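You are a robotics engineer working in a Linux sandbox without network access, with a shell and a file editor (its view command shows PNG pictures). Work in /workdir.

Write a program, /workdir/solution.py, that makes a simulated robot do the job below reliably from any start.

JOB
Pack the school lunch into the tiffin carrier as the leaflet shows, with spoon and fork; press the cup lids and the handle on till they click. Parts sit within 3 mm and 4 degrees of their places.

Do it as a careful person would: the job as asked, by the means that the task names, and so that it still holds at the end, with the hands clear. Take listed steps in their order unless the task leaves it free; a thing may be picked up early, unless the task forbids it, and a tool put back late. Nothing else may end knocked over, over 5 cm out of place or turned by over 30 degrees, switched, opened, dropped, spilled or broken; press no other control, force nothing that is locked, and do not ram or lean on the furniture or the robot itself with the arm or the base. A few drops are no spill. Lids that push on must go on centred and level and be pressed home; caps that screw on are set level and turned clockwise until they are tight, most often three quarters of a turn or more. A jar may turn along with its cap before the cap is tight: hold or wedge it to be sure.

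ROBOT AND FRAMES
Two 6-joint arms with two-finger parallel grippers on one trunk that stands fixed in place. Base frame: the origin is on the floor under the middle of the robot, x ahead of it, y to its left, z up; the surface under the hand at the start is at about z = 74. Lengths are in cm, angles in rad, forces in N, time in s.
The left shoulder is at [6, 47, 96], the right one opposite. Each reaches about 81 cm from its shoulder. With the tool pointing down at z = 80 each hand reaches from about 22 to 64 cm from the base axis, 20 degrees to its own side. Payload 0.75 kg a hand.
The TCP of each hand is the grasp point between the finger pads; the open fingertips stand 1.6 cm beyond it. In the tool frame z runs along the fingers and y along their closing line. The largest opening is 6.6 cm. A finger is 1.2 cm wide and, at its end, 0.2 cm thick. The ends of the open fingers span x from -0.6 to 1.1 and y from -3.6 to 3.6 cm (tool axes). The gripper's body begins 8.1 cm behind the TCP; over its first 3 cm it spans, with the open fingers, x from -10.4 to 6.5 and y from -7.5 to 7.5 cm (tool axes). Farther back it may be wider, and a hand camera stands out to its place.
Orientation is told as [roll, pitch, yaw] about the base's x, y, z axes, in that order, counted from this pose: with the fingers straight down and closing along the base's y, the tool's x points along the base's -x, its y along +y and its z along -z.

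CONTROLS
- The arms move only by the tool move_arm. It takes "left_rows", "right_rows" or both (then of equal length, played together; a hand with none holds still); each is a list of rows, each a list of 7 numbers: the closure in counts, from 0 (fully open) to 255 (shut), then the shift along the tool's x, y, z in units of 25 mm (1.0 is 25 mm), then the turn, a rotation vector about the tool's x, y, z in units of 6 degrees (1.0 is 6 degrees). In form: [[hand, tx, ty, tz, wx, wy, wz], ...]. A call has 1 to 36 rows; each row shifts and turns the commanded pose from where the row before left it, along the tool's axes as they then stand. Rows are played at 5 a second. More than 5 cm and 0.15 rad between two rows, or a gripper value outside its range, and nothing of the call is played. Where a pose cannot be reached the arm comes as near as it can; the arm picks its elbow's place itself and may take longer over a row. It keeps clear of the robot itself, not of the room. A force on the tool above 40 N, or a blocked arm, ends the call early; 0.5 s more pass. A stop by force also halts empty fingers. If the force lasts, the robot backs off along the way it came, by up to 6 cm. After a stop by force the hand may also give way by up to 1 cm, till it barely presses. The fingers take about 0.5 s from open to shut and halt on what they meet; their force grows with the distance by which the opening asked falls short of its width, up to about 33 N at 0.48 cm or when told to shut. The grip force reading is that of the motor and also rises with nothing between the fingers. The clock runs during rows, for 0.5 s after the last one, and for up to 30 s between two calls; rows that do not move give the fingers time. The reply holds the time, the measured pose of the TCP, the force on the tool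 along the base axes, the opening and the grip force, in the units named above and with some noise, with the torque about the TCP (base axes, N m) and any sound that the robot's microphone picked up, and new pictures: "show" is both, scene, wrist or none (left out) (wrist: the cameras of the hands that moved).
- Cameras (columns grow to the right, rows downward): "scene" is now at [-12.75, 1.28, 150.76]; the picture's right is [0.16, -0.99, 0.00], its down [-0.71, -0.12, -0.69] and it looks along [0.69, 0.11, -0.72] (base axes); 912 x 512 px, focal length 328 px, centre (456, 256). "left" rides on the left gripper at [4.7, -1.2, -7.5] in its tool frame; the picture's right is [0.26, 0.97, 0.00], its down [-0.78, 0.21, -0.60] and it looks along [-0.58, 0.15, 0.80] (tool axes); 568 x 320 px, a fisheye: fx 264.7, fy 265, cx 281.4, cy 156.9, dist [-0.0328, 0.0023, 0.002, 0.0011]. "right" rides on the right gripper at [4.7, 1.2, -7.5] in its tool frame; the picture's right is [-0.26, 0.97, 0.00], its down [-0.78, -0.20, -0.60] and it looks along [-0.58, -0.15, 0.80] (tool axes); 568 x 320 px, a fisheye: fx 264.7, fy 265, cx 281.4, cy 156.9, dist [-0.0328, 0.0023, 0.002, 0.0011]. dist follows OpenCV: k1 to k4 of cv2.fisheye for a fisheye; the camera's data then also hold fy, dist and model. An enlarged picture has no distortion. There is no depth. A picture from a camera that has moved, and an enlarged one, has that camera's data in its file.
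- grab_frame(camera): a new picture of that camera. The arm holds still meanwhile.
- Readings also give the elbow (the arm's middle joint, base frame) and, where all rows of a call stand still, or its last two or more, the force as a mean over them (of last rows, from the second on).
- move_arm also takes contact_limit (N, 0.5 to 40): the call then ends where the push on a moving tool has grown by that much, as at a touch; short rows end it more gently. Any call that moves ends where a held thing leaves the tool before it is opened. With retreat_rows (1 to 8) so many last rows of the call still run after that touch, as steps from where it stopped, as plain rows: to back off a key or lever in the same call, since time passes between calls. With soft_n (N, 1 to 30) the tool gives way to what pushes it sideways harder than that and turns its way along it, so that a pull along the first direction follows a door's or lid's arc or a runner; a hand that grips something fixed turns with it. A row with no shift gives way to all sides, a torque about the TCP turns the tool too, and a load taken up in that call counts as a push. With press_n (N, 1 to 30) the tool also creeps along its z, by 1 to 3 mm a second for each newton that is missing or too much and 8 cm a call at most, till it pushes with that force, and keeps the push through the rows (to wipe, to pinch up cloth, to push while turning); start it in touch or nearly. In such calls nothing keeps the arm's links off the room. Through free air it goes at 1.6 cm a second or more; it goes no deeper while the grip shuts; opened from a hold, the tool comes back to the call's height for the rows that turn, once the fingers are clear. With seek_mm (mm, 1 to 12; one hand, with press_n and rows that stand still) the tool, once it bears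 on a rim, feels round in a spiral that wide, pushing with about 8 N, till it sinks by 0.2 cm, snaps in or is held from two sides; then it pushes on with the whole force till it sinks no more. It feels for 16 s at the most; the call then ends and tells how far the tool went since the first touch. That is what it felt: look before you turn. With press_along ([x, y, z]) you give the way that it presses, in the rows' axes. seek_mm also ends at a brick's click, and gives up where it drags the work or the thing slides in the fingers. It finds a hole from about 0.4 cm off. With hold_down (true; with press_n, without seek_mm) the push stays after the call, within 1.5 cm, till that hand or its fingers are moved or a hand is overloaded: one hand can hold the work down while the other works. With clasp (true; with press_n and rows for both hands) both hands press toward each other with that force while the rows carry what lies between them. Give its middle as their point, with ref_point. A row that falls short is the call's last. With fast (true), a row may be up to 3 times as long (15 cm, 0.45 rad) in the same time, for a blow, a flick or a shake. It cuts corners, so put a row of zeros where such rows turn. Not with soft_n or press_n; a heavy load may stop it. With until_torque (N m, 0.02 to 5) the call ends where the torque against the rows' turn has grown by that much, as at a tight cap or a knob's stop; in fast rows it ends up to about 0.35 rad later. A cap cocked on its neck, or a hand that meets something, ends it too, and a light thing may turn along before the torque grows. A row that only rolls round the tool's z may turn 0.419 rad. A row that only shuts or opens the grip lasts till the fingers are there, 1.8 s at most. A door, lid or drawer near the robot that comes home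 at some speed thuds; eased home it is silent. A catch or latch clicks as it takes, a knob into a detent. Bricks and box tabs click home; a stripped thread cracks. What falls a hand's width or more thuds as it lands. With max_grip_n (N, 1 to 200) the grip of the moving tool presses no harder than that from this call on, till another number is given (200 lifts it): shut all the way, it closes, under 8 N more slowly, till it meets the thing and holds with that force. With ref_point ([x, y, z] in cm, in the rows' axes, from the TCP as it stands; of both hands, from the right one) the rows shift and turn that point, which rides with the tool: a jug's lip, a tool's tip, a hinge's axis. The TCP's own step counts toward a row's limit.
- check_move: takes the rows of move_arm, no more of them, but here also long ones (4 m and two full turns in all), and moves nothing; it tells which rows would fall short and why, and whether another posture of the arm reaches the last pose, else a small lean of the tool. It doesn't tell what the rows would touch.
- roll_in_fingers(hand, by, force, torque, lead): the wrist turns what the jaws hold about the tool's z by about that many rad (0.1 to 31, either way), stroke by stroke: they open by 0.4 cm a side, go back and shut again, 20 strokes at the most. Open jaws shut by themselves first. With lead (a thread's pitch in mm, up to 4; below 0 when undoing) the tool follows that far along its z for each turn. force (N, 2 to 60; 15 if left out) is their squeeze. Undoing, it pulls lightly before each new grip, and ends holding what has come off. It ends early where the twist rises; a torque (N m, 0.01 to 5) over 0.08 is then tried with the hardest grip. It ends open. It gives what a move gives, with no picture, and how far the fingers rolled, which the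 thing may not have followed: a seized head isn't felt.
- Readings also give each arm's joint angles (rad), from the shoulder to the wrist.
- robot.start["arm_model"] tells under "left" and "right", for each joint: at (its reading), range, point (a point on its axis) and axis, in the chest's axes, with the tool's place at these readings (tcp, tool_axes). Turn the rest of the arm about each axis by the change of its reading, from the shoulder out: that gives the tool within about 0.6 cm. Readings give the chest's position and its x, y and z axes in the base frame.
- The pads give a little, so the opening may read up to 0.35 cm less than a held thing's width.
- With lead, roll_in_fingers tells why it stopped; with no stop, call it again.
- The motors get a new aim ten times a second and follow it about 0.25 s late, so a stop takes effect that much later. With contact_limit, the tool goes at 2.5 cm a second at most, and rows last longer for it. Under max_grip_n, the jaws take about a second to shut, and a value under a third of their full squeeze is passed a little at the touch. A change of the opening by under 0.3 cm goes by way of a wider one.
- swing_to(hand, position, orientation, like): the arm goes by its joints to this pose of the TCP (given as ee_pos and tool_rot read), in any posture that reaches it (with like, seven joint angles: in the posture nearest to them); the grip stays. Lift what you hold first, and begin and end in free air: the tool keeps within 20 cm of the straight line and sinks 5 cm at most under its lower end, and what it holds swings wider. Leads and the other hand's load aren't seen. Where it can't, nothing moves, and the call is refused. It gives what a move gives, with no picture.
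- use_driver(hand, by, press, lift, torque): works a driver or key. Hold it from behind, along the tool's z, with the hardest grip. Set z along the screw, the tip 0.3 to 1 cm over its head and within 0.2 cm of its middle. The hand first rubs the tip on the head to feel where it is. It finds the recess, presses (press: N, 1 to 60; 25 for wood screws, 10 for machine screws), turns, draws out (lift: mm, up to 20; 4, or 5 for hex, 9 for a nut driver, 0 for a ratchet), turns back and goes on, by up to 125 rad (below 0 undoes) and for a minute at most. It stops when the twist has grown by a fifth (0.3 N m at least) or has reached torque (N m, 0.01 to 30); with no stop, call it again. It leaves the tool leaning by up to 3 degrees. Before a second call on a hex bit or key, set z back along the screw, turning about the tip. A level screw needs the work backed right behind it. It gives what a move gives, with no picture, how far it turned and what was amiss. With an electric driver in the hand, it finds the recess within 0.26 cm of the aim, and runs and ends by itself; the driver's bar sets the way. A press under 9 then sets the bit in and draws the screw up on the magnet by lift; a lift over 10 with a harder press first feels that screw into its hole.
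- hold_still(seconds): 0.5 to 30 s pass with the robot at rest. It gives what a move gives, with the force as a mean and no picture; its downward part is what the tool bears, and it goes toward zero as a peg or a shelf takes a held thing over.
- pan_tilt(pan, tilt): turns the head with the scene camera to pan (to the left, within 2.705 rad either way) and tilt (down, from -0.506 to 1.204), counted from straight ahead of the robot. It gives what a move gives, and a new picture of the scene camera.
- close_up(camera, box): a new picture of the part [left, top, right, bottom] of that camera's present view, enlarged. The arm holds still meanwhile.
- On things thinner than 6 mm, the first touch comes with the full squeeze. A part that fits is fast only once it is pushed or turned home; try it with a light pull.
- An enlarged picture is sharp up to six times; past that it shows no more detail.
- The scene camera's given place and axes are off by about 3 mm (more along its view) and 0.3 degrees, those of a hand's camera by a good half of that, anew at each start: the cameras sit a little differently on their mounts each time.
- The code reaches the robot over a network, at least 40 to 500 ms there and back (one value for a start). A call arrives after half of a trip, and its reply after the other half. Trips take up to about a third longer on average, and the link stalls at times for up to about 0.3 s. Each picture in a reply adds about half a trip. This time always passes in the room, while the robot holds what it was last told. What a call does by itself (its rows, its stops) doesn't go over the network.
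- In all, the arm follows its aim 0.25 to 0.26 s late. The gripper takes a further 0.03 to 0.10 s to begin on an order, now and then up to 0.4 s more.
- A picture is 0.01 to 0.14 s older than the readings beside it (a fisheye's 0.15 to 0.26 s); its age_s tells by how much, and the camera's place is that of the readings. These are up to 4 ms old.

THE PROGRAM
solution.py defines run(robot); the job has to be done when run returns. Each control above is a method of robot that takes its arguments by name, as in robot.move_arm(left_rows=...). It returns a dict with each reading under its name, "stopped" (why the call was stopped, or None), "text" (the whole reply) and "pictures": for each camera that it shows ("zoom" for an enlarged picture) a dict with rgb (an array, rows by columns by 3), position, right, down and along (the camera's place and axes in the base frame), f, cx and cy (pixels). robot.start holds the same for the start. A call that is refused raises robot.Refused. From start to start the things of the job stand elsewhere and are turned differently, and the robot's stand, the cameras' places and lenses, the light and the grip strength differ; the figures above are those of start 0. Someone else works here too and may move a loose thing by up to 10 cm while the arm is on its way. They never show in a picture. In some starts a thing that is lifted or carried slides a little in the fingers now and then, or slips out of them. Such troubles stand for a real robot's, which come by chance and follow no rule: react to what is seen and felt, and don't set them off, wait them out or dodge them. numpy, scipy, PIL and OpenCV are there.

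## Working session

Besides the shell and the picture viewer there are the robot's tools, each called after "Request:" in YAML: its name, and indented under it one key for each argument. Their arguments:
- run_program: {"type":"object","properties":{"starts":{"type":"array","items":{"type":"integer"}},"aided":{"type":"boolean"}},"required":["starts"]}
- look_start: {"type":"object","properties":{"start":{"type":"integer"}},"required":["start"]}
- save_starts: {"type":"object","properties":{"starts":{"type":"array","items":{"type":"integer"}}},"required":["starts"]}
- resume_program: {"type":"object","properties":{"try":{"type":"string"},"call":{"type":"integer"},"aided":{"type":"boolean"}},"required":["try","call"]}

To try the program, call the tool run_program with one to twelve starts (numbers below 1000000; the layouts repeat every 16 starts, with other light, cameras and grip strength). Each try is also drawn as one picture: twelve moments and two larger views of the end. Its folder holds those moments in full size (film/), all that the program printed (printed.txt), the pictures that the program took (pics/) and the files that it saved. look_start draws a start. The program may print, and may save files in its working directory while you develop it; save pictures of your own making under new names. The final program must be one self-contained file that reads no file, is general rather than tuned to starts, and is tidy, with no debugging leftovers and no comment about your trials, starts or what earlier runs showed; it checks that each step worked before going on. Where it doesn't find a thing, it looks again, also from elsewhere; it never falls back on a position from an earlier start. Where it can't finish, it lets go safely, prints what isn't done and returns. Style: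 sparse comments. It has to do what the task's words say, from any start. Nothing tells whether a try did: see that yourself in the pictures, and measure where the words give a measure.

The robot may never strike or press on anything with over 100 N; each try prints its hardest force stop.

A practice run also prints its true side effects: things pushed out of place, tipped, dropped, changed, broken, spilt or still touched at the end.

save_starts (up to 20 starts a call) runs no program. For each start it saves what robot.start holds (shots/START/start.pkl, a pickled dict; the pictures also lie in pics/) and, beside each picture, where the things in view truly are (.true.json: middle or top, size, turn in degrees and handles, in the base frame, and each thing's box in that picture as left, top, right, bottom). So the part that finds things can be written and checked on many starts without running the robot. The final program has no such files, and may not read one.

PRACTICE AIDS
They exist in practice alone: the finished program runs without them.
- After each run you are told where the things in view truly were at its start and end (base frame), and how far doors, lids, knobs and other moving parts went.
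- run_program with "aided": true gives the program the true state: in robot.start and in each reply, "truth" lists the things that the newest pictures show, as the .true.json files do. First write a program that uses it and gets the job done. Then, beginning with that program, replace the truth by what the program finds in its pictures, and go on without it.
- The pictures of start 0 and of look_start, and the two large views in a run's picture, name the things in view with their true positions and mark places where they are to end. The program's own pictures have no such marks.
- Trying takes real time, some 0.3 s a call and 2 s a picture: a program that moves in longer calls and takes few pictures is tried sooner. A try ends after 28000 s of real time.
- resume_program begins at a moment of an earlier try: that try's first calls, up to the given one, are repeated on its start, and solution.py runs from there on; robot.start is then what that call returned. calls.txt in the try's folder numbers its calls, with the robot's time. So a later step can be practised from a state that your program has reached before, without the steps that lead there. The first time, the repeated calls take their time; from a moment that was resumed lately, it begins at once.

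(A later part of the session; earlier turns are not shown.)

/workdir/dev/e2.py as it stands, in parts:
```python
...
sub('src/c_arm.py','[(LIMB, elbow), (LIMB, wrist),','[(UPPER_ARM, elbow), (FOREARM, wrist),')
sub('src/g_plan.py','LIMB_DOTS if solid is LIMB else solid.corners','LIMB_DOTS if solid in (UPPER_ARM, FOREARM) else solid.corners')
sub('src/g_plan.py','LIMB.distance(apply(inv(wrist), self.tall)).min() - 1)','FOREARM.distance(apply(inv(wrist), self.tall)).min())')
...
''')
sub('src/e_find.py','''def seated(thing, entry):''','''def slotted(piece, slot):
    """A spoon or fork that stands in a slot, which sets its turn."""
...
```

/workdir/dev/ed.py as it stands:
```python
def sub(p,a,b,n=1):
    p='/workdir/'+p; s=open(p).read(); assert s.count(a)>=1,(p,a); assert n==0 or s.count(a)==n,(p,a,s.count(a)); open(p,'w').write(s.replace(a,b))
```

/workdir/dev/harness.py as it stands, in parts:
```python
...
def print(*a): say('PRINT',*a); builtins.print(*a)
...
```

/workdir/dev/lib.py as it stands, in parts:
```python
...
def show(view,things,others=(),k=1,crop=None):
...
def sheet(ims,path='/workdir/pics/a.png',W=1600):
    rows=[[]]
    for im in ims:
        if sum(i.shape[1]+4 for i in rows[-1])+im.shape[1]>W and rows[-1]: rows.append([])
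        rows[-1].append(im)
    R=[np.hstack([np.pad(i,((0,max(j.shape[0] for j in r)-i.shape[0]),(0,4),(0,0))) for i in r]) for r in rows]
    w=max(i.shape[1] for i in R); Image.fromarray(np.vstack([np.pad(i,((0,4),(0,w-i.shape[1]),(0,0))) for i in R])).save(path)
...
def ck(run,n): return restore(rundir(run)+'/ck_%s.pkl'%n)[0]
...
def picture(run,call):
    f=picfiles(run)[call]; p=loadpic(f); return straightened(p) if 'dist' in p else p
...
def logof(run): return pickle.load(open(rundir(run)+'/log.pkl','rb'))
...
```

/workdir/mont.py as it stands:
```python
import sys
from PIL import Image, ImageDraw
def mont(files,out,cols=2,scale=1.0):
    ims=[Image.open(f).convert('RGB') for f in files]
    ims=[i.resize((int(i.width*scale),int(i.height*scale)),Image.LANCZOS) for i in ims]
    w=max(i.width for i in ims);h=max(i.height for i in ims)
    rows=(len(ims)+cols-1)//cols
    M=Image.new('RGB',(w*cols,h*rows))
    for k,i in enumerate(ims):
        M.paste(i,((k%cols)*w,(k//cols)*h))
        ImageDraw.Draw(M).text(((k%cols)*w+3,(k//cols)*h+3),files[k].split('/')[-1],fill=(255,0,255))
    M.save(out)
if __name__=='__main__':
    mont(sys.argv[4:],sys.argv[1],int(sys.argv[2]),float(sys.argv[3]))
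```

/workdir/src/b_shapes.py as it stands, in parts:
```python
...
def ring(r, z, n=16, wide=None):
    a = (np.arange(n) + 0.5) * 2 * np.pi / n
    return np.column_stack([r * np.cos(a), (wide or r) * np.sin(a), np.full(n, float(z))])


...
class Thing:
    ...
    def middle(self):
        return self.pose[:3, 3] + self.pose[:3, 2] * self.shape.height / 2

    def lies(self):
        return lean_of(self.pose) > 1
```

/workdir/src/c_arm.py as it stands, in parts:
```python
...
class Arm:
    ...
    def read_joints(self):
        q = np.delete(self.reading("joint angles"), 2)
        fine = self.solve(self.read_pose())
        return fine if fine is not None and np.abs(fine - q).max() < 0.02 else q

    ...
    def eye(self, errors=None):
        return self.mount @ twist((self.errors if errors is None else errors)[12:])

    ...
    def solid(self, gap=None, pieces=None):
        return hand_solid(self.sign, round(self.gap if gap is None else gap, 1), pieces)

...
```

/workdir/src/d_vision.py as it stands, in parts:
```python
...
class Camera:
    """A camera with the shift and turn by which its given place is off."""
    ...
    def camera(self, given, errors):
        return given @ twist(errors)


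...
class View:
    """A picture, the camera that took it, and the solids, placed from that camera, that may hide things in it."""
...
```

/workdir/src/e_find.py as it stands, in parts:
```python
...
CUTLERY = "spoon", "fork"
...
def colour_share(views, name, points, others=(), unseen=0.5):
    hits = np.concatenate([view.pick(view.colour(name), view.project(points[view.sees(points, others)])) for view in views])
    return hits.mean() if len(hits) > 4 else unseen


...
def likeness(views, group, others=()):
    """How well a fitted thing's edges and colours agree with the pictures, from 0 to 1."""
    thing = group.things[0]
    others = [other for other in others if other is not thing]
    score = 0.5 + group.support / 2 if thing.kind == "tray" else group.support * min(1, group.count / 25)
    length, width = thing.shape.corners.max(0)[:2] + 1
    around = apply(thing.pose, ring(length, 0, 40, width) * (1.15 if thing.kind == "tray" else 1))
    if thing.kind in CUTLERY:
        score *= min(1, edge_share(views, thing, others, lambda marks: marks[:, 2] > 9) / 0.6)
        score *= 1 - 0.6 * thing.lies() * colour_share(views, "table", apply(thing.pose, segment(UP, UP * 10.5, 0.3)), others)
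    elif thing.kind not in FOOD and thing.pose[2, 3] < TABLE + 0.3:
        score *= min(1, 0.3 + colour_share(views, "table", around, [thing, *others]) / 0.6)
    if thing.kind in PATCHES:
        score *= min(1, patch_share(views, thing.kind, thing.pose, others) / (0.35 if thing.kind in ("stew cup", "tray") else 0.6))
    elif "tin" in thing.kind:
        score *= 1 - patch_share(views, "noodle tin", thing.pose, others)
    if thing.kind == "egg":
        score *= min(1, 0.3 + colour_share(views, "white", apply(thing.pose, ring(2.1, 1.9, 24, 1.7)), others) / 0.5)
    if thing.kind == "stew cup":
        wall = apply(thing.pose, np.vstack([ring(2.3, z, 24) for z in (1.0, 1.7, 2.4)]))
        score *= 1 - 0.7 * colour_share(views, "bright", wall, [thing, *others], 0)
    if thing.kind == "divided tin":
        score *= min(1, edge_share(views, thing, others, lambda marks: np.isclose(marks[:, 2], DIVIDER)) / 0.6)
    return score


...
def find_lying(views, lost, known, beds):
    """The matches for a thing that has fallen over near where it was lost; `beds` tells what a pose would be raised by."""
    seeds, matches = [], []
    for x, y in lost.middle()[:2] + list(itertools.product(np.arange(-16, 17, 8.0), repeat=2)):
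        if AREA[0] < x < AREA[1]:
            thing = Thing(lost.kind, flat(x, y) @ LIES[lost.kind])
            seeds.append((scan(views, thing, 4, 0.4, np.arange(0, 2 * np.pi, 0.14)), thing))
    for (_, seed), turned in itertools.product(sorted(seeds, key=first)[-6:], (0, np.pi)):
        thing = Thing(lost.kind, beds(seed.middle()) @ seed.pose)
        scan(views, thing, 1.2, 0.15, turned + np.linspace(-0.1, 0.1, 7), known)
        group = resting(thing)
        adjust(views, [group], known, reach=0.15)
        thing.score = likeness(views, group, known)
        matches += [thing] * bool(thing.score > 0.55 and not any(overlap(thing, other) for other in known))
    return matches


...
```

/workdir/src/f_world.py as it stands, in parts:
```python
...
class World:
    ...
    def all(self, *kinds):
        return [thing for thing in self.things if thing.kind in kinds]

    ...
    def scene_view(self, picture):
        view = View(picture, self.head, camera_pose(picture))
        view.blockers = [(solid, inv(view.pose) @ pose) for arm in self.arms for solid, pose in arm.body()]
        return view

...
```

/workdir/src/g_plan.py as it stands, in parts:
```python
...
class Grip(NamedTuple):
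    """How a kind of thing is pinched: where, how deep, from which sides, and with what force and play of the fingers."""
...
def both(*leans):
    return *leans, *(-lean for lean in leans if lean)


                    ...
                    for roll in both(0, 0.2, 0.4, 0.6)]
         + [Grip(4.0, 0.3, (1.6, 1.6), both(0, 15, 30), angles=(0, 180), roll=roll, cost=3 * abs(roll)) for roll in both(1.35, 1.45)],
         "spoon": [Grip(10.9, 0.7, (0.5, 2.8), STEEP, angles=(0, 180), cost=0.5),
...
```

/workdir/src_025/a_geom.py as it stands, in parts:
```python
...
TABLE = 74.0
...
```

Request:
run_program:
  starts: [17,18,21,22,24,29]
  aided: true

```text
start 17: the program ran to its end; ended at 202 s after 66 calls; force stops 0; side effects: none; picture: runs/026_start17/film.png
truly, at the start (base frame, cm): tiffin carrier frame middle [52.9, 22.5, 83.8], turned -90.0 degrees; noodle tin middle [57.8, 38.8, 76.8], turned 85.0 degrees; plain tin middle [58.9, 55.3, 76.8], turned 63.0 degrees; divided tin middle [57.9, 5.5, 76.8], turned 110.0 degrees; tiffin carrier lid middle [58.0, -11.4, 75.4], turned 94.0 degrees; boiled egg half middle [32.4, 29.3, 75.0], turned -40.0 degrees; boiled egg half middle [41.7, 30.6, 75.0], turned 130.0 degrees; sweet rice fritter middle [35.6, 60.1, 75.4], turned -78.0 degrees; sweet rice fritter middle [29.1, 46.6, 75.4], turned 128.0 degrees; sweet rice fritter middle [45.5, 59.2, 75.4], turned -29.0 degrees; sweet rice fritter middle [42.7, 23.8, 75.4], turned -112.0 degrees; stew cup middle [37.7, 4.9, 75.5], turned 55.0 degrees; sauce cup middle [40.6, 16.8, 75.5], turned 106.0 degrees; tiffin spoon middle [31.7, -7.3, 81.1], turned -99.0 degrees; tiffin fork middle [38.0, -8.4, 81.1], turned -99.0 degrees;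 carrier handle middle [62.5, 22.2, 76.4], turned 81.0 degrees
truly, at the end (base frame, cm): tiffin carrier frame middle [52.9, 22.5, 83.8], turned -90.0 degrees; noodle tin middle [57.8, 38.8, 76.8], turned 85.0 degrees; plain tin middle [58.9, 55.3, 76.8], turned 63.0 degrees; divided tin middle [57.9, 5.5, 76.8], turned 110.0 degrees; tiffin carrier lid middle [58.0, -11.4, 75.4], turned 94.0 degrees; boiled egg half middle [32.4, 29.3, 75.0], turned -40.0 degrees; boiled egg half middle [41.7, 30.6, 75.0], turned 130.0 degrees; sweet rice fritter middle [35.6, 60.1, 75.4], turned -78.0 degrees; sweet rice fritter middle [29.1, 46.6, 75.4], turned 128.0 degrees; sweet rice fritter middle [45.5, 59.2, 75.4], turned -29.0 degrees; sweet rice fritter middle [42.7, 23.8, 75.4], turned -112.0 degrees; stew cup middle [37.7, 4.9, 75.5], turned 55.0 degrees; sauce cup middle [40.6, 16.8, 75.5], turned 106.0 degrees; tiffin spoon middle [31.7, -7.3, 81.1], turned -99.0 degrees; tiffin fork middle [38.0, -8.4, 81.1], turned -99.0 degrees; carrier handle middle [63.4, 21.0, 75.0], turned 81.0 degrees
Trying again: dropped on purpose.
Trying again: the handle is not between the fingers.
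Trying again: something has been moved.
Stopping: the handle is out of reach
left: ['handle', 'spoon', 'fork']

start 18: the program ran to its end; ended at 379 s after 114 calls; force stops 0; side effects: none; picture: runs/026_start18/film.png
truly, at the start (base frame, cm): tiffin carrier frame middle [52.9, 22.5, 83.8], turned -90.0 degrees; noodle tin middle [55.1, 38.8, 76.8], turned 94.0 degrees; plain tin middle [57.8, 54.4, 76.8], turned 83.0 degrees; divided tin middle [56.4, 5.9, 76.8], turned 104.0 degrees; tiffin carrier lid middle [59.3, -10.5, 75.4], turned 102.0 degrees; boiled egg half middle [34.5, 38.4, 75.3], turned -90.0 degrees; boiled egg half middle [35.9, 48.8, 75.3], turned -148.0 degrees; sweet rice fritter middle [31.1, 25.8, 75.4], turned -62.0 degrees; sweet rice fritter middle [29.2, 42.3, 75.6], turned 97.0 degrees; sweet rice fritter middle [32.7, 60.1, 75.4], turned -64.0 degrees; sweet rice fritter middle [63.2, 20.8, 75.4], turned -119.0 degrees; stew cup middle [42.6, 10.3, 75.5], turned 68.0 degrees; sauce cup middle [43.8, -0.3, 75.5], turned 78.0 degrees; tiffin spoon middle [35.0, -11.8, 81.1], turned -88.0 degrees; tiffin fork middle [41.4, -11.6, 81.1], turned -88.0 degrees; carrier handle middle [41.7, 22.0, 76.4], turned -100.0 degrees
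truly, at the end (base frame, cm): tiffin carrier frame middle [52.9, 22.5, 83.8], turned -90.0 degrees; noodle tin middle [55.1, 38.8, 76.8], turned 94.0 degrees; plain tin middle [57.8, 54.4, 76.8], turned 83.0 degrees; divided tin middle [56.4, 5.9, 76.8], turned 104.0 degrees; tiffin carrier lid middle [59.3, -10.5, 75.4], turned 102.0 degrees; boiled egg half middle [34.5, 38.4, 75.3], turned -90.0 degrees; boiled egg half middle [35.9, 48.8, 75.3], turned -148.0 degrees; sweet rice fritter middle [31.1, 27.1, 75.4], turned -67.0 degrees; sweet rice fritter middle [29.2, 42.3, 75.6], turned 97.0 degrees; sweet rice fritter middle [32.7, 60.1, 75.4], turned -64.0 degrees; sweet rice fritter middle [63.2, 20.8, 75.4], turned -119.0 degrees; stew cup middle [42.6, 10.3, 75.5], turned 68.0 degrees; sauce cup middle [43.8, -0.3, 75.5], turned 78.0 degrees; tiffin spoon middle [35.0, -11.8, 81.1], turned -88.0 degrees; tiffin fork middle [41.4, -11.6, 81.1], turned -88.0 degrees; carrier handle middle [31.7, 28.8, 76.6], turned -9.0 degrees
Trying again: dropped on purpose.
Trying again: something has been moved.
Trying again: something has been moved.
Stopping: the handle is out of reach
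left: ['handle', 'spoon', 'fork']

start 21: the program ran to its end; ended at 283 s after 82 calls; force stops 0; side effects: none; picture: runs/026_start21/film.png
truly, at the start (base frame, cm): tiffin carrier frame middle [57.6, 27.2, 83.8], turned 175.0 degrees; noodle tin middle [57.9, 43.5, 76.8], turned -84.0 degrees; plain tin middle [60.1, 59.4, 76.8], turned 1.0 degrees; divided tin middle [55.6, 11.2, 76.8], turned 114.0 degrees; tiffin carrier lid middle [52.7, -4.5, 75.4], turned 95.0 degrees; boiled egg half middle [36.4, 58.3, 75.3], turned -5.0 degrees; boiled egg half middle [39.3, 51.2, 75.3], turned 98.0 degrees; sweet rice fritter middle [29.2, 57.5, 75.6], turned 84.0 degrees; sweet rice fritter middle [34.2, 27.3, 75.4], turned -70.0 degrees; sweet rice fritter middle [31.5, 35.3, 75.4], turned -62.0 degrees; sweet rice fritter middle [48.1, 42.5, 75.4], turned 95.0 degrees; stew cup middle [40.9, 18.9, 75.5], turned 89.0 degrees; sauce cup middle [43.6, 6.4, 75.5], turned 90.0 degrees; tiffin spoon middle [35.7, -2.4, 81.1], turned -104.0 degrees; tiffin fork middle [41.9, -4.0, 81.1], turned -104.0 degrees; carrier handle middle [43.2, 30.6, 76.4], turned -63.0 degrees
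truly, at the end (base frame, cm): tiffin carrier frame middle [57.6, 27.2, 83.8], turned 175.0 degrees; noodle tin middle [57.9, 43.5, 76.8], turned -84.0 degrees; plain tin middle [60.1, 59.4, 76.8], turned 1.0 degrees; divided tin middle [55.6, 11.2, 76.8], turned 114.0 degrees; tiffin carrier lid middle [52.7, -4.5, 75.4], turned 95.0 degrees; boiled egg half middle [36.4, 58.3, 75.3], turned -5.0 degrees; boiled egg half middle [39.3, 51.2, 75.3], turned 98.0 degrees; sweet rice fritter middle [29.2, 57.5, 75.6], turned 84.0 degrees; sweet rice fritter middle [34.2, 27.3, 75.4], turned -70.0 degrees; sweet rice fritter middle [31.5, 35.3, 75.4], turned -62.0 degrees; sweet rice fritter middle [48.1, 42.5, 75.4], turned 95.0 degrees; stew cup middle [42.6, 19.7, 75.5], turned 88.0 degrees; sauce cup middle [43.6, 6.4, 75.5], turned 90.0 degrees; tiffin spoon middle [35.7, -2.4, 81.1], turned -104.0 degrees; tiffin fork middle [41.9, -4.0, 81.1], turned -104.0 degrees; carrier handle middle [34.1, 16.3, 75.9], turned -59.0 degrees
Trying again: dropped on purpose.
Trying again: something has been moved.
Stopping: I can't find: cup lid
left: ['handle', 'spoon', 'fork']

start 22: the program ran to its end; ended at 232 s after 55 calls; force stops 0; side effects: none; picture: runs/026_start22/film.png
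truly, at the start (base frame, cm): tiffin carrier frame middle [53.6, 23.1, 83.8], turned -88.0 degrees; noodle tin middle [60.4, 39.5, 76.8], turned 90.0 degrees; plain tin middle [52.9, 53.4, 76.8], turned 91.0 degrees; divided tin middle [57.9, 5.5, 76.8], turned 110.0 degrees; tiffin carrier lid middle [52.4, -9.0, 75.4], turned 90.0 degrees; boiled egg half middle [41.1, 10.2, 75.0], turned 168.0 degrees; boiled egg half middle [37.2, 38.0, 75.3], turned -179.0 degrees; sweet rice fritter middle [32.0, 25.1, 75.4], turned -6.0 degrees; sweet rice fritter middle [38.7, 44.6, 75.8], turned 49.0 degrees; sweet rice fritter middle [32.6, 60.4, 75.4], turned -36.0 degrees; sweet rice fritter middle [39.0, 51.7, 75.8], turned -73.0 degrees; stew cup middle [45.9, 2.7, 75.5], turned 66.0 degrees; sauce cup middle [33.4, -16.2, 75.5], turned -153.0 degrees; tiffin spoon middle [34.2, -8.2, 81.1], turned -90.0 degrees; tiffin fork middle [40.6, -8.2, 81.1], turned -90.0 degrees; carrier handle middle [39.6, 23.1, 76.4], turned -84.0 degrees
truly, at the end (base frame, cm): tiffin carrier frame middle [53.6, 23.1, 83.8], turned -88.0 degrees; noodle tin middle [60.4, 39.5, 76.8], turned 90.0 degrees; plain tin middle [52.9, 53.4, 76.8], turned 91.0 degrees; divided tin middle [57.9, 5.5, 76.8], turned 110.0 degrees; tiffin carrier lid middle [52.4, -9.0, 75.4], turned 90.0 degrees; boiled egg half middle [41.1, 10.2, 75.0], turned 168.0 degrees; boiled egg half middle [37.2, 38.0, 75.3], turned -179.0 degrees; sweet rice fritter middle [32.0, 25.1, 75.4], turned -6.0 degrees; sweet rice fritter middle [38.7, 44.6, 75.8], turned 49.0 degrees; sweet rice fritter middle [32.6, 60.4, 75.4], turned -36.0 degrees; sweet rice fritter middle [39.0, 51.7, 75.8], turned -73.0 degrees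; stew cup middle [45.9, 2.7, 75.5], turned 66.0 degrees; sauce cup middle [33.4, -16.2, 75.5], turned -153.0 degrees; tiffin spoon middle [34.2, -8.2, 81.1], turned -90.0 degrees; tiffin fork middle [40.6, -8.2, 81.1], turned -90.0 degrees; carrier handle middle [50.6, 23.9, 77.2], turned 0.0 degrees
Trying again: dropped on purpose.
Stopping: the handle is out of reach
left: ['handle', 'spoon', 'fork']

start 24: the program ran to its end; ended at 334 s after 70 calls; force stops 0; side effects: none; picture: runs/026_start24/film.png
truly, at the start (base frame, cm): tiffin carrier frame middle [50.7, 22.1, 83.8], turned 6.0 degrees; noodle tin middle [57.1, 39.4, 76.8], turned 97.0 degrees; plain tin middle [56.1, 54.3, 76.8], turned 96.0 degrees; divided tin middle [61.2, 6.7, 76.8], turned 101.0 degrees; tiffin carrier lid middle [52.7, -9.2, 75.4], turned 89.0 degrees; boiled egg half middle [37.7, 27.0, 75.0], turned 108.0 degrees; boiled egg half middle [35.8, 36.7, 75.3], turned 130.0 degrees; sweet rice fritter middle [41.4, 60.2, 75.4], turned -141.0 degrees; sweet rice fritter middle [46.9, 38.8, 75.4], turned -102.0 degrees; sweet rice fritter middle [33.7, 45.7, 75.8], turned 143.0 degrees; sweet rice fritter middle [30.7, 28.9, 75.4], turned 103.0 degrees; stew cup middle [44.4, 8.5, 75.5], turned 98.0 degrees; sauce cup middle [34.5, -14.8, 75.5], turned 72.0 degrees; tiffin spoon middle [35.6, -8.0, 81.1], turned -91.0 degrees; tiffin fork middle [42.0, -8.1, 81.1], turned -91.0 degrees; carrier handle middle [33.5, 19.2, 76.4], turned -9.0 degrees
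truly, at the end (base frame, cm): tiffin carrier frame middle [50.7, 22.1, 83.8], turned 6.0 degrees; noodle tin middle [57.1, 39.4, 76.8], turned 97.0 degrees; plain tin middle [56.1, 54.3, 76.8], turned 96.0 degrees; divided tin middle [61.4, 6.5, 76.8], turned 101.0 degrees; tiffin carrier lid middle [52.7, -9.2, 75.4], turned 89.0 degrees; boiled egg half middle [37.7, 27.0, 75.0], turned 108.0 degrees; boiled egg half middle [35.8, 36.7, 75.3], turned 130.0 degrees; sweet rice fritter middle [41.4, 60.2, 75.4], turned -141.0 degrees; sweet rice fritter middle [46.9, 38.8, 75.4], turned -102.0 degrees; sweet rice fritter middle [33.7, 45.7, 75.8], turned 143.0 degrees; sweet rice fritter middle [30.7, 28.9, 75.4], turned 103.0 degrees; stew cup middle [44.4, 8.5, 75.5], turned 98.0 degrees; sauce cup middle [34.5, -14.8, 75.5], turned 72.0 degrees; tiffin spoon middle [35.6, -8.0, 81.1], turned -91.0 degrees; tiffin fork middle [42.0, -8.1, 81.1], turned -91.0 degrees; carrier handle middle [51.1, 13.5, 75.6], turned 41.0 degrees
Trying again: something has been moved.
Trying again: dropped on purpose.
Trying again: the left arm was stopped: out of reach.
Stopping: the handle is out of reach
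left: ['handle', 'spoon', 'fork']

start 29: the program ran to its end; ended at 476 s after 135 calls; force stops 0; side effects: none; picture: runs/026_start29/film.png
truly, at the start (base frame, cm): tiffin carrier frame middle [52.2, 22.0, 83.8], turned 1.0 degrees; noodle tin middle [58.4, 37.2, 76.8], turned 110.0 degrees; plain tin middle [55.4, 54.1, 76.8], turned 93.0 degrees; divided tin middle [59.7, 6.3, 76.8], turned 115.0 degrees; tiffin carrier lid middle [59.8, -10.8, 75.4], turned 84.0 degrees; boiled egg half middle [36.6, 60.5, 75.0], turned 47.0 degrees; boiled egg half middle [39.0, 45.4, 75.3], turned -180.0 degrees; sweet rice fritter middle [29.2, 59.6, 75.4], turned -48.0 degrees; sweet rice fritter middle [28.7, 45.8, 75.4], turned 88.0 degrees; sweet rice fritter middle [32.8, 52.0, 75.8], turned -94.0 degrees; sweet rice fritter middle [34.1, 38.0, 75.8], turned -138.0 degrees; stew cup middle [29.4, 23.9, 75.5], turned 93.0 degrees; sauce cup middle [46.2, 11.2, 75.5], turned 88.0 degrees; tiffin spoon middle [35.7, -5.2, 81.1], turned -107.0 degrees; tiffin fork middle [41.8, -7.2, 81.1], turned -107.0 degrees; carrier handle middle [36.5, 24.2, 76.4], turned -81.0 degrees
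truly, at the end (base frame, cm): tiffin carrier frame middle [52.2, 22.0, 83.8], turned 1.0 degrees; noodle tin middle [58.4, 37.2, 76.8], turned 110.0 degrees; plain tin middle [55.4, 54.1, 76.8], turned 93.0 degrees; divided tin middle [59.7, 6.3, 76.8], turned 115.0 degrees; tiffin carrier lid middle [59.8, -10.8, 75.4], turned 84.0 degrees; boiled egg half middle [36.6, 60.5, 75.0], turned 47.0 degrees; boiled egg half middle [39.0, 45.4, 75.3], turned -180.0 degrees; sweet rice fritter middle [29.2, 59.6, 75.4], turned -48.0 degrees; sweet rice fritter middle [28.7, 45.8, 75.4], turned 88.0 degrees; sweet rice fritter middle [32.8, 52.0, 75.8], turned -94.0 degrees; sweet rice fritter middle [34.1, 38.0, 75.8], turned -138.0 degrees; stew cup middle [28.8, 24.1, 75.5], turned 93.0 degrees; sauce cup middle [46.2, 11.2, 75.5], turned 88.0 degrees; tiffin spoon middle [35.7, -5.2, 81.1], turned -107.0 degrees; tiffin fork middle [41.8, -7.2, 81.1], turned -107.0 degrees; carrier handle middle [35.0, 12.6, 75.5], turned -38.0 degrees
Trying again: dropped on purpose.
Trying again: something has been moved.
Trying again: something has been moved.
Trying again: something has been moved.
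Stopping: I can't find: cup lid
left: ['handle', 'spoon', 'fork']
```

```bash
cd /workdir/runs; for d in 026_*; do echo == $d; grep -E "TAKE|PUT|DROP|FIND.*True|PRINT|PLACED|Error|lower False" $d/log.txt | cut -c1-125 | grep -v "dropped on purpose"; done
```

```text
== 026_start17
  27   87.3 TAKE left handle [62.53 22.35 74.01] lean 11 w 1.6/3.4
  43  123.5 DROP handle [60.52 22.43 91.62]
  44  123.5 FIND handle True [60.75 22.56 86.8 ] -> [62.07 22.54 74.  ]
  44  123.5 TAKE left handle [62.07 22.54 74.  ] lean 11 w 1.6/3.4
  54  138.2 PRINT Trying again: the handle is not between the fingers.
  57  142.8 TAKE left handle [62.22 22.62 74.  ] lean 11 w 1.6/3.4
  62  155.8 PRINT Trying again: something has been moved.
  63  155.8 FIND handle True [62.22 22.62 74.  ] -> [60.94 23.15 75.34]
  63  155.8 PRINT Stopping: the handle is out of reach
  65  202.0 PRINT left: ['handle', 'spoon', 'fork']
== 026_start18
  27   84.8 TAKE left handle [41.02 22.62 74.05] lean 0 w 1.6/3.4
  45  123.5 DROP handle [46.8  23.67 90.96]
  46  123.5 FIND handle True [46.41 23.74 86.39] -> [44.51 20.55 75.34]
  46  123.5 TAKE left handle [44.51 20.55 75.34] lean 83 w 1.6/2.2
  59  159.2 PUT handle [37.  18.  74.5] way 3.14 () 0
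  68  175.7 TAKE left handle [37.  18.  74.5] lean 0 w 1.6/3.4
  72  184.1 FIND handle True [37.  18.  74.5] -> [30.55 23.04 75.34]
  72  184.1 FIND fritter True [30.27 26.3  74.01] -> [30.44 28.71 74.04]
  72  184.1 PRINT Trying again: something has been moved.
  72  184.1 TAKE left handle [30.55 23.04 75.34] lean 83 w 1.6/2.2
  86  230.2 PUT handle [36.  22.  74.5] way 3.14 () 0
  96  247.8 TAKE left handle [36.  22.  74.5] lean 0 w 1.6/3.4
 100  254.2 PRINT Trying again: something has been moved.
 112  362.4 FIND handle True [36.  22.  74.5] -> [30.7  33.59 75.34]
 112  362.4 PRINT Stopping: the handle is out of reach
 113  378.9 PRINT left: ['handle', 'spoon', 'fork']
== 026_start21
  27   84.0 TAKE left handle [42.61 30.74 74.09] lean 15 w 1.6/3.4
  43  119.6 DROP handle [42.37 20.33 93.8 ]
  49  169.7 FIND handle True [41.19 19.78 89.05] -> [20.96 -1.13 75.34]
  49  169.7 TAKE left handle [20.96 -1.13 75.34] lean 83 w 1.6/2.2
  53  192.7 FIND handle True [20.96 -1.13 75.34] -> [32.14 15.18 75.34]
  53  192.7 PRINT Trying again: something has been moved.
  81  283.2 PRINT Stopping: I can't find: cup lid
  81  283.2 PRINT left: ['handle', 'spoon', 'fork']
== 026_start22
  27   89.5 TAKE left handle [39.51 23.67 74.05] lean 15 w 1.6/3.4
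  43  129.8 DROP handle [46.89 23.69 96.52]
  53  215.4 FIND handle True [47.43 23.53 91.81] -> [44.19 33.84 75.34]
  53  215.4 PRINT Stopping: the handle is out of reach
  54  231.1 PRINT left: ['handle', 'spoon', 'fork']
== 026_start24
  27   91.4 TAKE left handle [33.21 19.47 74.03] lean 0 w 1.6/3.4
  31  113.7 FIND handle True [33.21 19.47 74.03] -> [32.75 16.45 74.03]
  31  113.7 PRINT Trying again: something has been moved.
  31  113.7 TAKE left handle [32.75 16.45 74.03] lean 0 w 1.6/3.4
  48  152.7 DROP handle [ 50.6   17.23 106.19]
  50  176.7 PRINT Trying again: the left arm was stopped: out of reach.
  68  318.7 FIND handle True [ 52.17  16.04 101.77] -> [51.98 12.8  75.34]
  69  331.9 PRINT Stopping: the handle is out of reach
  69  331.9 PRINT left: ['handle', 'spoon', 'fork']
== 026_start29
  27   93.5 TAKE left handle [36.07 24.31 74.05] lean 15 w 1.6/3.4
  42  135.2 DROP handle [37.62 20.89 91.68]
  46  155.8 FIND handle True [36.62 20.97 86.91] -> [28.32 34.3  75.34]
  46  155.8 TAKE left handle [28.32 34.3  75.34] lean 83 w 1.6/2.2
  50  194.6 FIND handle True [28.32 34.3  75.34] -> [35.88 19.27 75.34]
  50  194.6 PRINT Trying again: something has been moved.
  50  194.6 TAKE left handle [35.88 19.27 75.34] lean 83 w 1.6/2.2
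  63  243.6 PUT handle [38.  30.  74.5] way 0.00 () 0
  72  265.1 TAKE left handle [38.  30.  74.5] lean 0 w 1.6/3.4
  76  272.7 FIND handle True [38.  30.  74.5] -> [36.2  31.39 75.34]
  76  272.7 PRINT Trying again: something has been moved.
  76  272.7 TAKE left handle [36.2  31.39 75.34] lean 83 w 1.6/2.2
  90  328.8 PUT handle [36.  17.  74.5] way 0.00 () 0
 101  360.3 TAKE left handle [36.  17.  74.5] lean 0 w 1.6/3.4
 106  372.3 FIND handle True [36.  17.  74.5] -> [36.46 14.45 75.34]
 106  372.3 PRINT Trying again: something has been moved.
 134  475.5 PRINT Stopping: I can't find: cup lid
 134  475.5 PRINT left: ['handle', 'spoon', 'fork']
```

```bash
cd /workdir/runs; sed -n '/^  46 .*TAKE/,/^  72 .*FIND/p' 026_start18/log.txt | grep -v "TRUTH\|CHECK" | cut -c1-200; ls 026_start18/*.jpg | tr '\n' ' '; cd 026_start18;  python3 ../../mont.py ../../pics/a.png 2 0.6 f0053.jpg f0059.jpg f0062.jpg f0064.jpg f0072.jpg
```

```text
  46  123.5 TAKE left handle [44.51 20.55 75.34] lean 83 w 1.6/2.2
  50  147.7   fit f0050 cam [0.01 -0.12 0.01 | 0.0 0.1 -0.1] noodle tin 0.63/93 [0.01 0.30 0.00 | -0.0 0.0 0.0]
  51  151.5   move z5.2 [0.10 0.07 0.04 | 0.3 0.2 0.1] F [-0.3, -1.4, 3.0]
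  53  151.5   fit f0053 cam [-0.06 0.01 -0.04 | -0.0 -0.0 -0.1] handle 0.61/143 [-0.07 0.04 -0.00 | -0.0 -0.0 0.2]
  54  153.2   settle True 1 [-0.00 -0.11 -0.03 | -0.3 0.4 0.1]
  55  155.3   move z2.1 [0.07 0.03 0.01 | -0.3 -0.0 0.1] F [-7.8, 6.9, 6.1]
  55  155.3   settle True 0 [0.07 0.03 0.01 | -0.3 -0.0 0.1]
  56  156.9   shut 1.51 27.2
  57  159.2   move z8.6 [-0.03 0.12 0.19 | -0.1 -0.1 0.1] F [-0.4, -0.5, -6.3]
  59  159.2   fit f0059 cam [0.01 -0.00 0.01 | 0.0 -0.0 -0.1] handle 0.68/115 [-0.24 0.00 -0.05 | -0.6 -0.5 0.2]
  59  159.2   grip off [-0.24 -0.00 -0.05 | -0.6 -0.6 0.4] gap 1.51
  59  159.2 PUT handle [37.  18.  74.5] way 3.14 () 0
  62  164.7   fit f0062 cam [0.09 -0.06 0.02 | -0.0 0.2 -0.1] noodle tin 0.95/57 [-0.24 -0.33 -0.01 | 0.0 -0.0 0.0]
  64  164.7   fit f0064 cam [-0.05 -0.02 -0.01 | 0.0 -0.0 -0.1] handle 0.95/187 [-0.21 0.04 -0.06 | 0.4 0.7 -0.5]
  65  168.3   move z10.9 [-0.04 0.05 -0.14 | 0.3 0.3 0.1] F [7.4, -2.5, -5.6]
  65  168.3   settle True 0 [-0.07 0.07 -0.14 | 0.3 0.3 0.1]
  66  172.4   move z4.5 [-0.01 0.21 -0.30 | 0.5 0.0 0.4] F [-3.3, 0.7, 6.6]
  66  172.4   lower True (0, 0)
  68  175.7   move z6.0 [-0.13 0.07 -0.21 | 0.3 0.3 -0.0] F [4.8, -1.4, -7.9]
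  68  175.7 TAKE left handle [37.  18.  74.5] lean 0 w 1.6/3.4
  72  184.1   fit f0072 cam [0.01 -0.15 0.05 | -0.0 0.0 0.0] noodle tin 0.75/32 [-0.10 0.32 0.01 | 0.0 -0.0 -0.0] handle 0.07/241 [0.49 -0.15 -0.50 | 0.0 -0.0 -2.8] fritter 0.00/91 [0.00 0.00 -0.01 | 
  72  184.1 FIND handle True [37.  18.  74.5] -> [30.55 23.04 75.34]
026_start18/f0031.jpg 026_start18/f0033.jpg 026_start18/f0042.jpg 026_start18/f0050.jpg 026_start18/f0053.jpg 026_start18/f0059.jpg 026_start18/f0062.jpg 026_start18/f0064.jpg 026_start18/f0072.jpg 026_start18/f0076.jpg 026_start18/f0079.jpg 026_start18/f0086.jpg 026_start18/f0089.jpg 026_start18/f0091.jpg 026_start18/f0100.jpg 
```

View /workdir/pics/a.png

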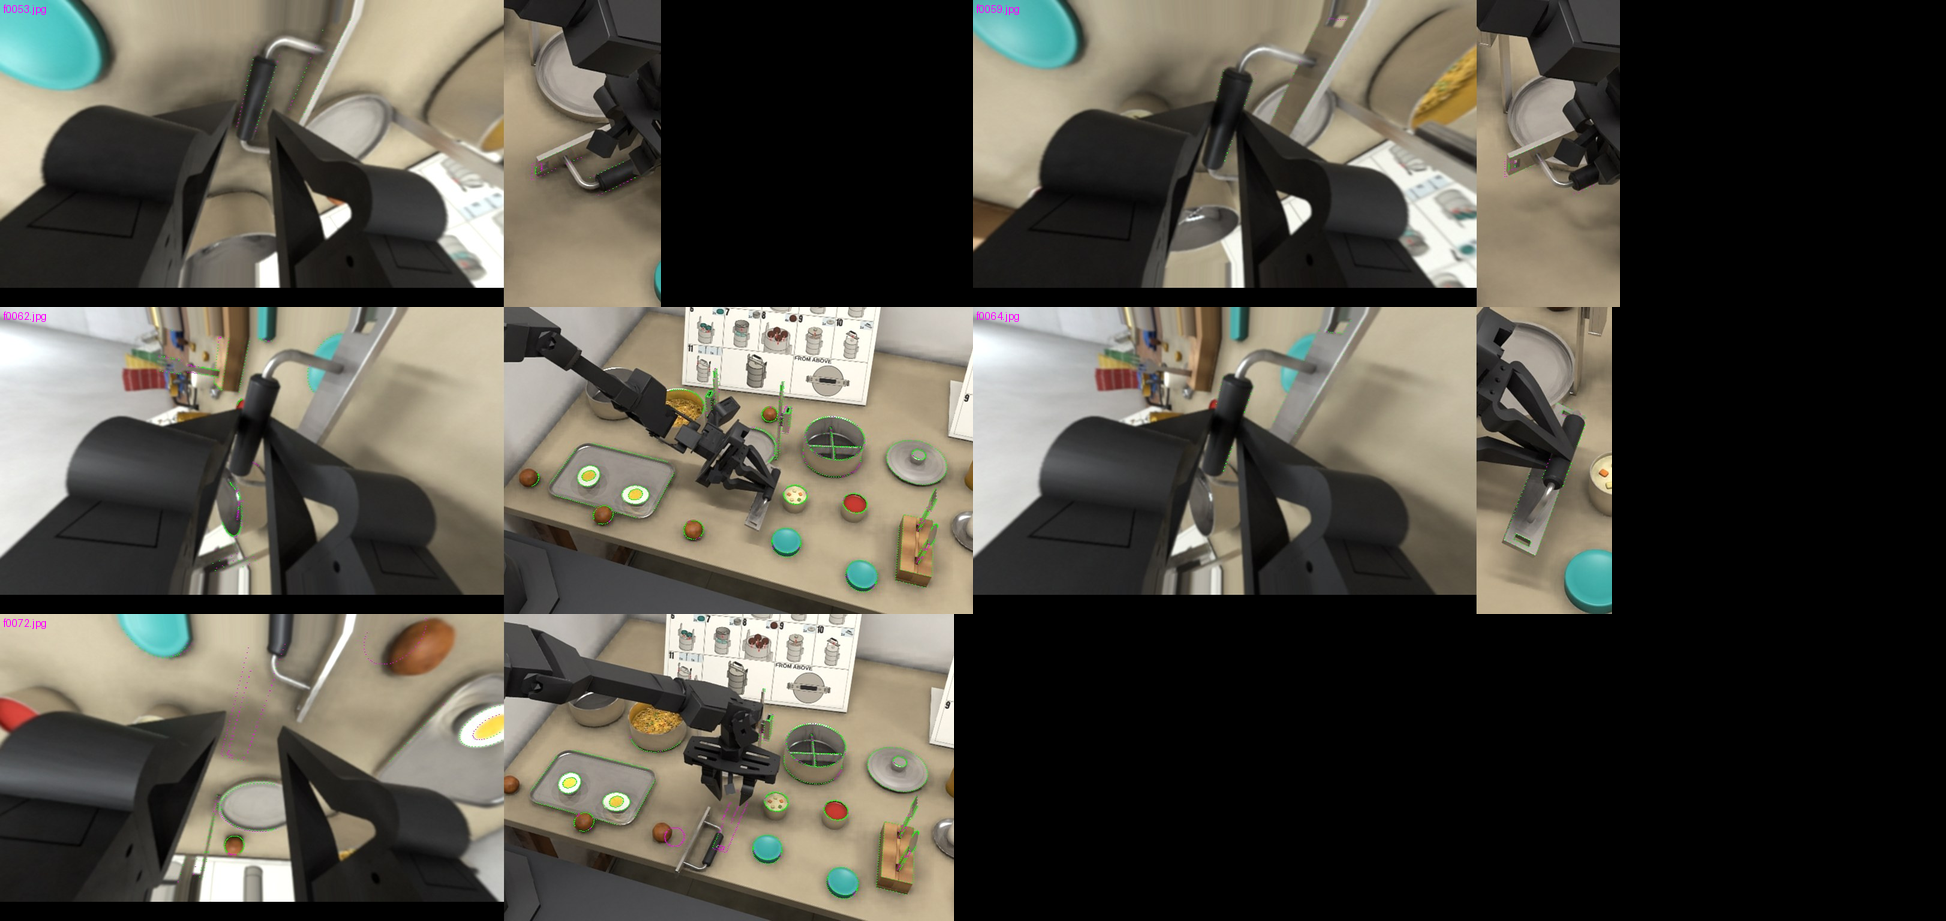

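```bash
cd /workdir; cat > /tmp/e1.py <<'E'
from ed import sub
sub('src/g_plan.py','[Grip(4.0, 0.3, (1.6, 1.6), both(0, 15, 30), angles=(0, 180), roll=roll, cost=3 * abs(roll)) for roll in both(1.35, 1.45)],',
 '''[Grip(4.0, 0.3, (1.6, 1.6), both(0, 15, 30), loose=3.6, angles=(0, 180), roll=roll, cost=3 * abs(roll))
            for roll in both(1.35, 1.45)],''')
sub('src/e_find.py','''    if thing.kind in CUTLERY:
        score *= min(1, edge_share''','''    if thing.lies():
        around = thing.middle() * [1, 1, 0] + ring(9, TABLE, 40)
        score *= min(1, 0.3 + colour_share(views, "table", around, [thing, *others]) / 0.6)
    if thing.kind in CUTLERY:
        score *= min(1, edge_share''')
sub('src/e_find.py','''        matches += [thing] * bool(thing.score > 0.55 and''','''        if DBG: print('   ',thing.middle(),'%.2f sup %.2f/%d'%(thing.score,group.support,group.count))
        matches += [thing] * bool(thing.score > 0.55 and''')
E
cd dev; PYTHONPATH=. python3 /tmp/e1.py; cat > t84.py <<'E'
import builtins; builtins.DBG=0
from lib import *
import lib
def case(run,ckn,calls,kind='handle'):
    J=ck(run,ckn); W=J.world; t=W.all(kind)[0]; log={e[0]:e for e in logof(run)}; home=t.pose; out=[]
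    for c in calls:
        n=max(k for k in log if k<=c and 'left_ee_pos' in log[k][3]); J.link.now=log[n][3]
        if log[c][1]=='close_up': v=W.scene_view(picture(run,c))
        else:
            a=J.arms[log[c][2]['camera']=='right']; v=View(picture(run,c),Camera([.1]*6,a.gain),a.camera(a.read_joints(),a.errors),[(a.solid(pieces=3),inv(a.eye()))])
        L=[]; old=lib.likeness
        def lk(views,g,o=()):
            s=old(views,g,o); L.append((s,g.things[0],g.support,g.count)); return s
        lib.likeness=lk; find_lying([v],t,[x for x in W.things if x is not t],W.tray_rise); lib.likeness=old
        L.sort(key=lambda x:-x[0]); print(run,c,log[c][1],' | '.join('%.2f %s s%.2f/%d'%(s,x.middle()[:2],su,n) for s,x,su,n in L[:3]),flush=True); out.append(show(v,[L[0][1]],crop=50))
    return out
if __name__=='__main__':
    ims=case('026_start18',45,[46])+case('026_start21',43,[49])+case('026_start22',43,[53])+case('026_start29',42,[46])+case('026_start24',50,[68])+case('025_start14',512,[515])
    sheet(ims)
E
export OMP_NUM_THREADS=1 OPENBLAS_NUM_THREADS=1; ls ../runs/026_start{18,21,22,29,24}/ck_* | tr '\n' ' '; python3 t84.py
```

```text
../runs/026_start18/ck_100.pkl ../runs/026_start18/ck_27.pkl ../runs/026_start18/ck_45.pkl ../runs/026_start18/ck_68.pkl ../runs/026_start18/ck_72.pkl ../runs/026_start18/ck_96.pkl ../runs/026_start21/ck_27.pkl ../runs/026_start21/ck_43.pkl ../runs/026_start21/ck_53.pkl ../runs/026_start22/ck_27.pkl ../runs/026_start22/ck_43.pkl ../runs/026_start24/ck_27.pkl ../runs/026_start24/ck_31.pkl ../runs/026_start24/ck_48.pkl ../runs/026_start24/ck_51.pkl ../runs/026_start29/ck_101.pkl ../runs/026_start29/ck_106.pkl ../runs/026_start29/ck_27.pkl ../runs/026_start29/ck_42.pkl ../runs/026_start29/ck_50.pkl ../runs/026_start29/ck_72.pkl ../runs/026_start29/ck_76.pkl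 026_start18 46 close_up 0.74 [42.9 18.8] s0.74/187 | 0.57 [58.59  5.79] s0.57/46 | 0.49 [58.42  6.62] s0.49/67
026_start21 49 grab_frame 1.00 [23.52 -0.89] s1.00/35 | 0.83 [60.52 19.97] s1.00/29 | 0.78 [33.69 16.08] s0.78/125
026_start22 53 grab_frame 0.56 [46.52 33.92] s0.68/59 | 0.54 [52.78 37.5 ] s0.65/52 | 0.20 [26.65 43.36] s0.39/100
026_start29 46 close_up 0.62 [29.34 32.15] s0.75/55 | 0.60 [34.62 16.54] s1.00/18 | 0.51 [34.18 16.62] s0.61/56Traceback (most recent call last):
  File "/workdir/dev/t84.py", line 18, in <module>
    ims=case('026_start18',45,[46])+case('026_start21',43,[49])+case('026_start22',43,[53])+case('026_start29',42,[46])+case('026_start24',50,[68])+case('025_start14',512,[515])
                                                                                                                        ~~~~^^^^^^^^^^^^^^^^^^^^^^^
  File "/workdir/dev/t84.py", line 5, in case
    J=ck(run,ckn); W=J.world; t=W.all(kind)[0]; log={e[0]:e for e in logof(run)}; home=t.pose; out=[]
  File "/workdir/dev/lib.py", line 45, in ck
    def ck(run,n): return restore(rundir(run)+'/ck_%s.pkl'%n)[0]
                          ~~~~~~~^^^^^^^^^^^^^^^^^^^^^^^^^^^^
  File "/workdir/dev/lib.py", line 43, in restore
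    return U(open(path,'rb')).load()
             ~~~~^^^^^^^^^^^
FileNotFoundError: [Errno 2] No such file or directory: '/workdir/runs/026_start24/ck_50.pkl'
```

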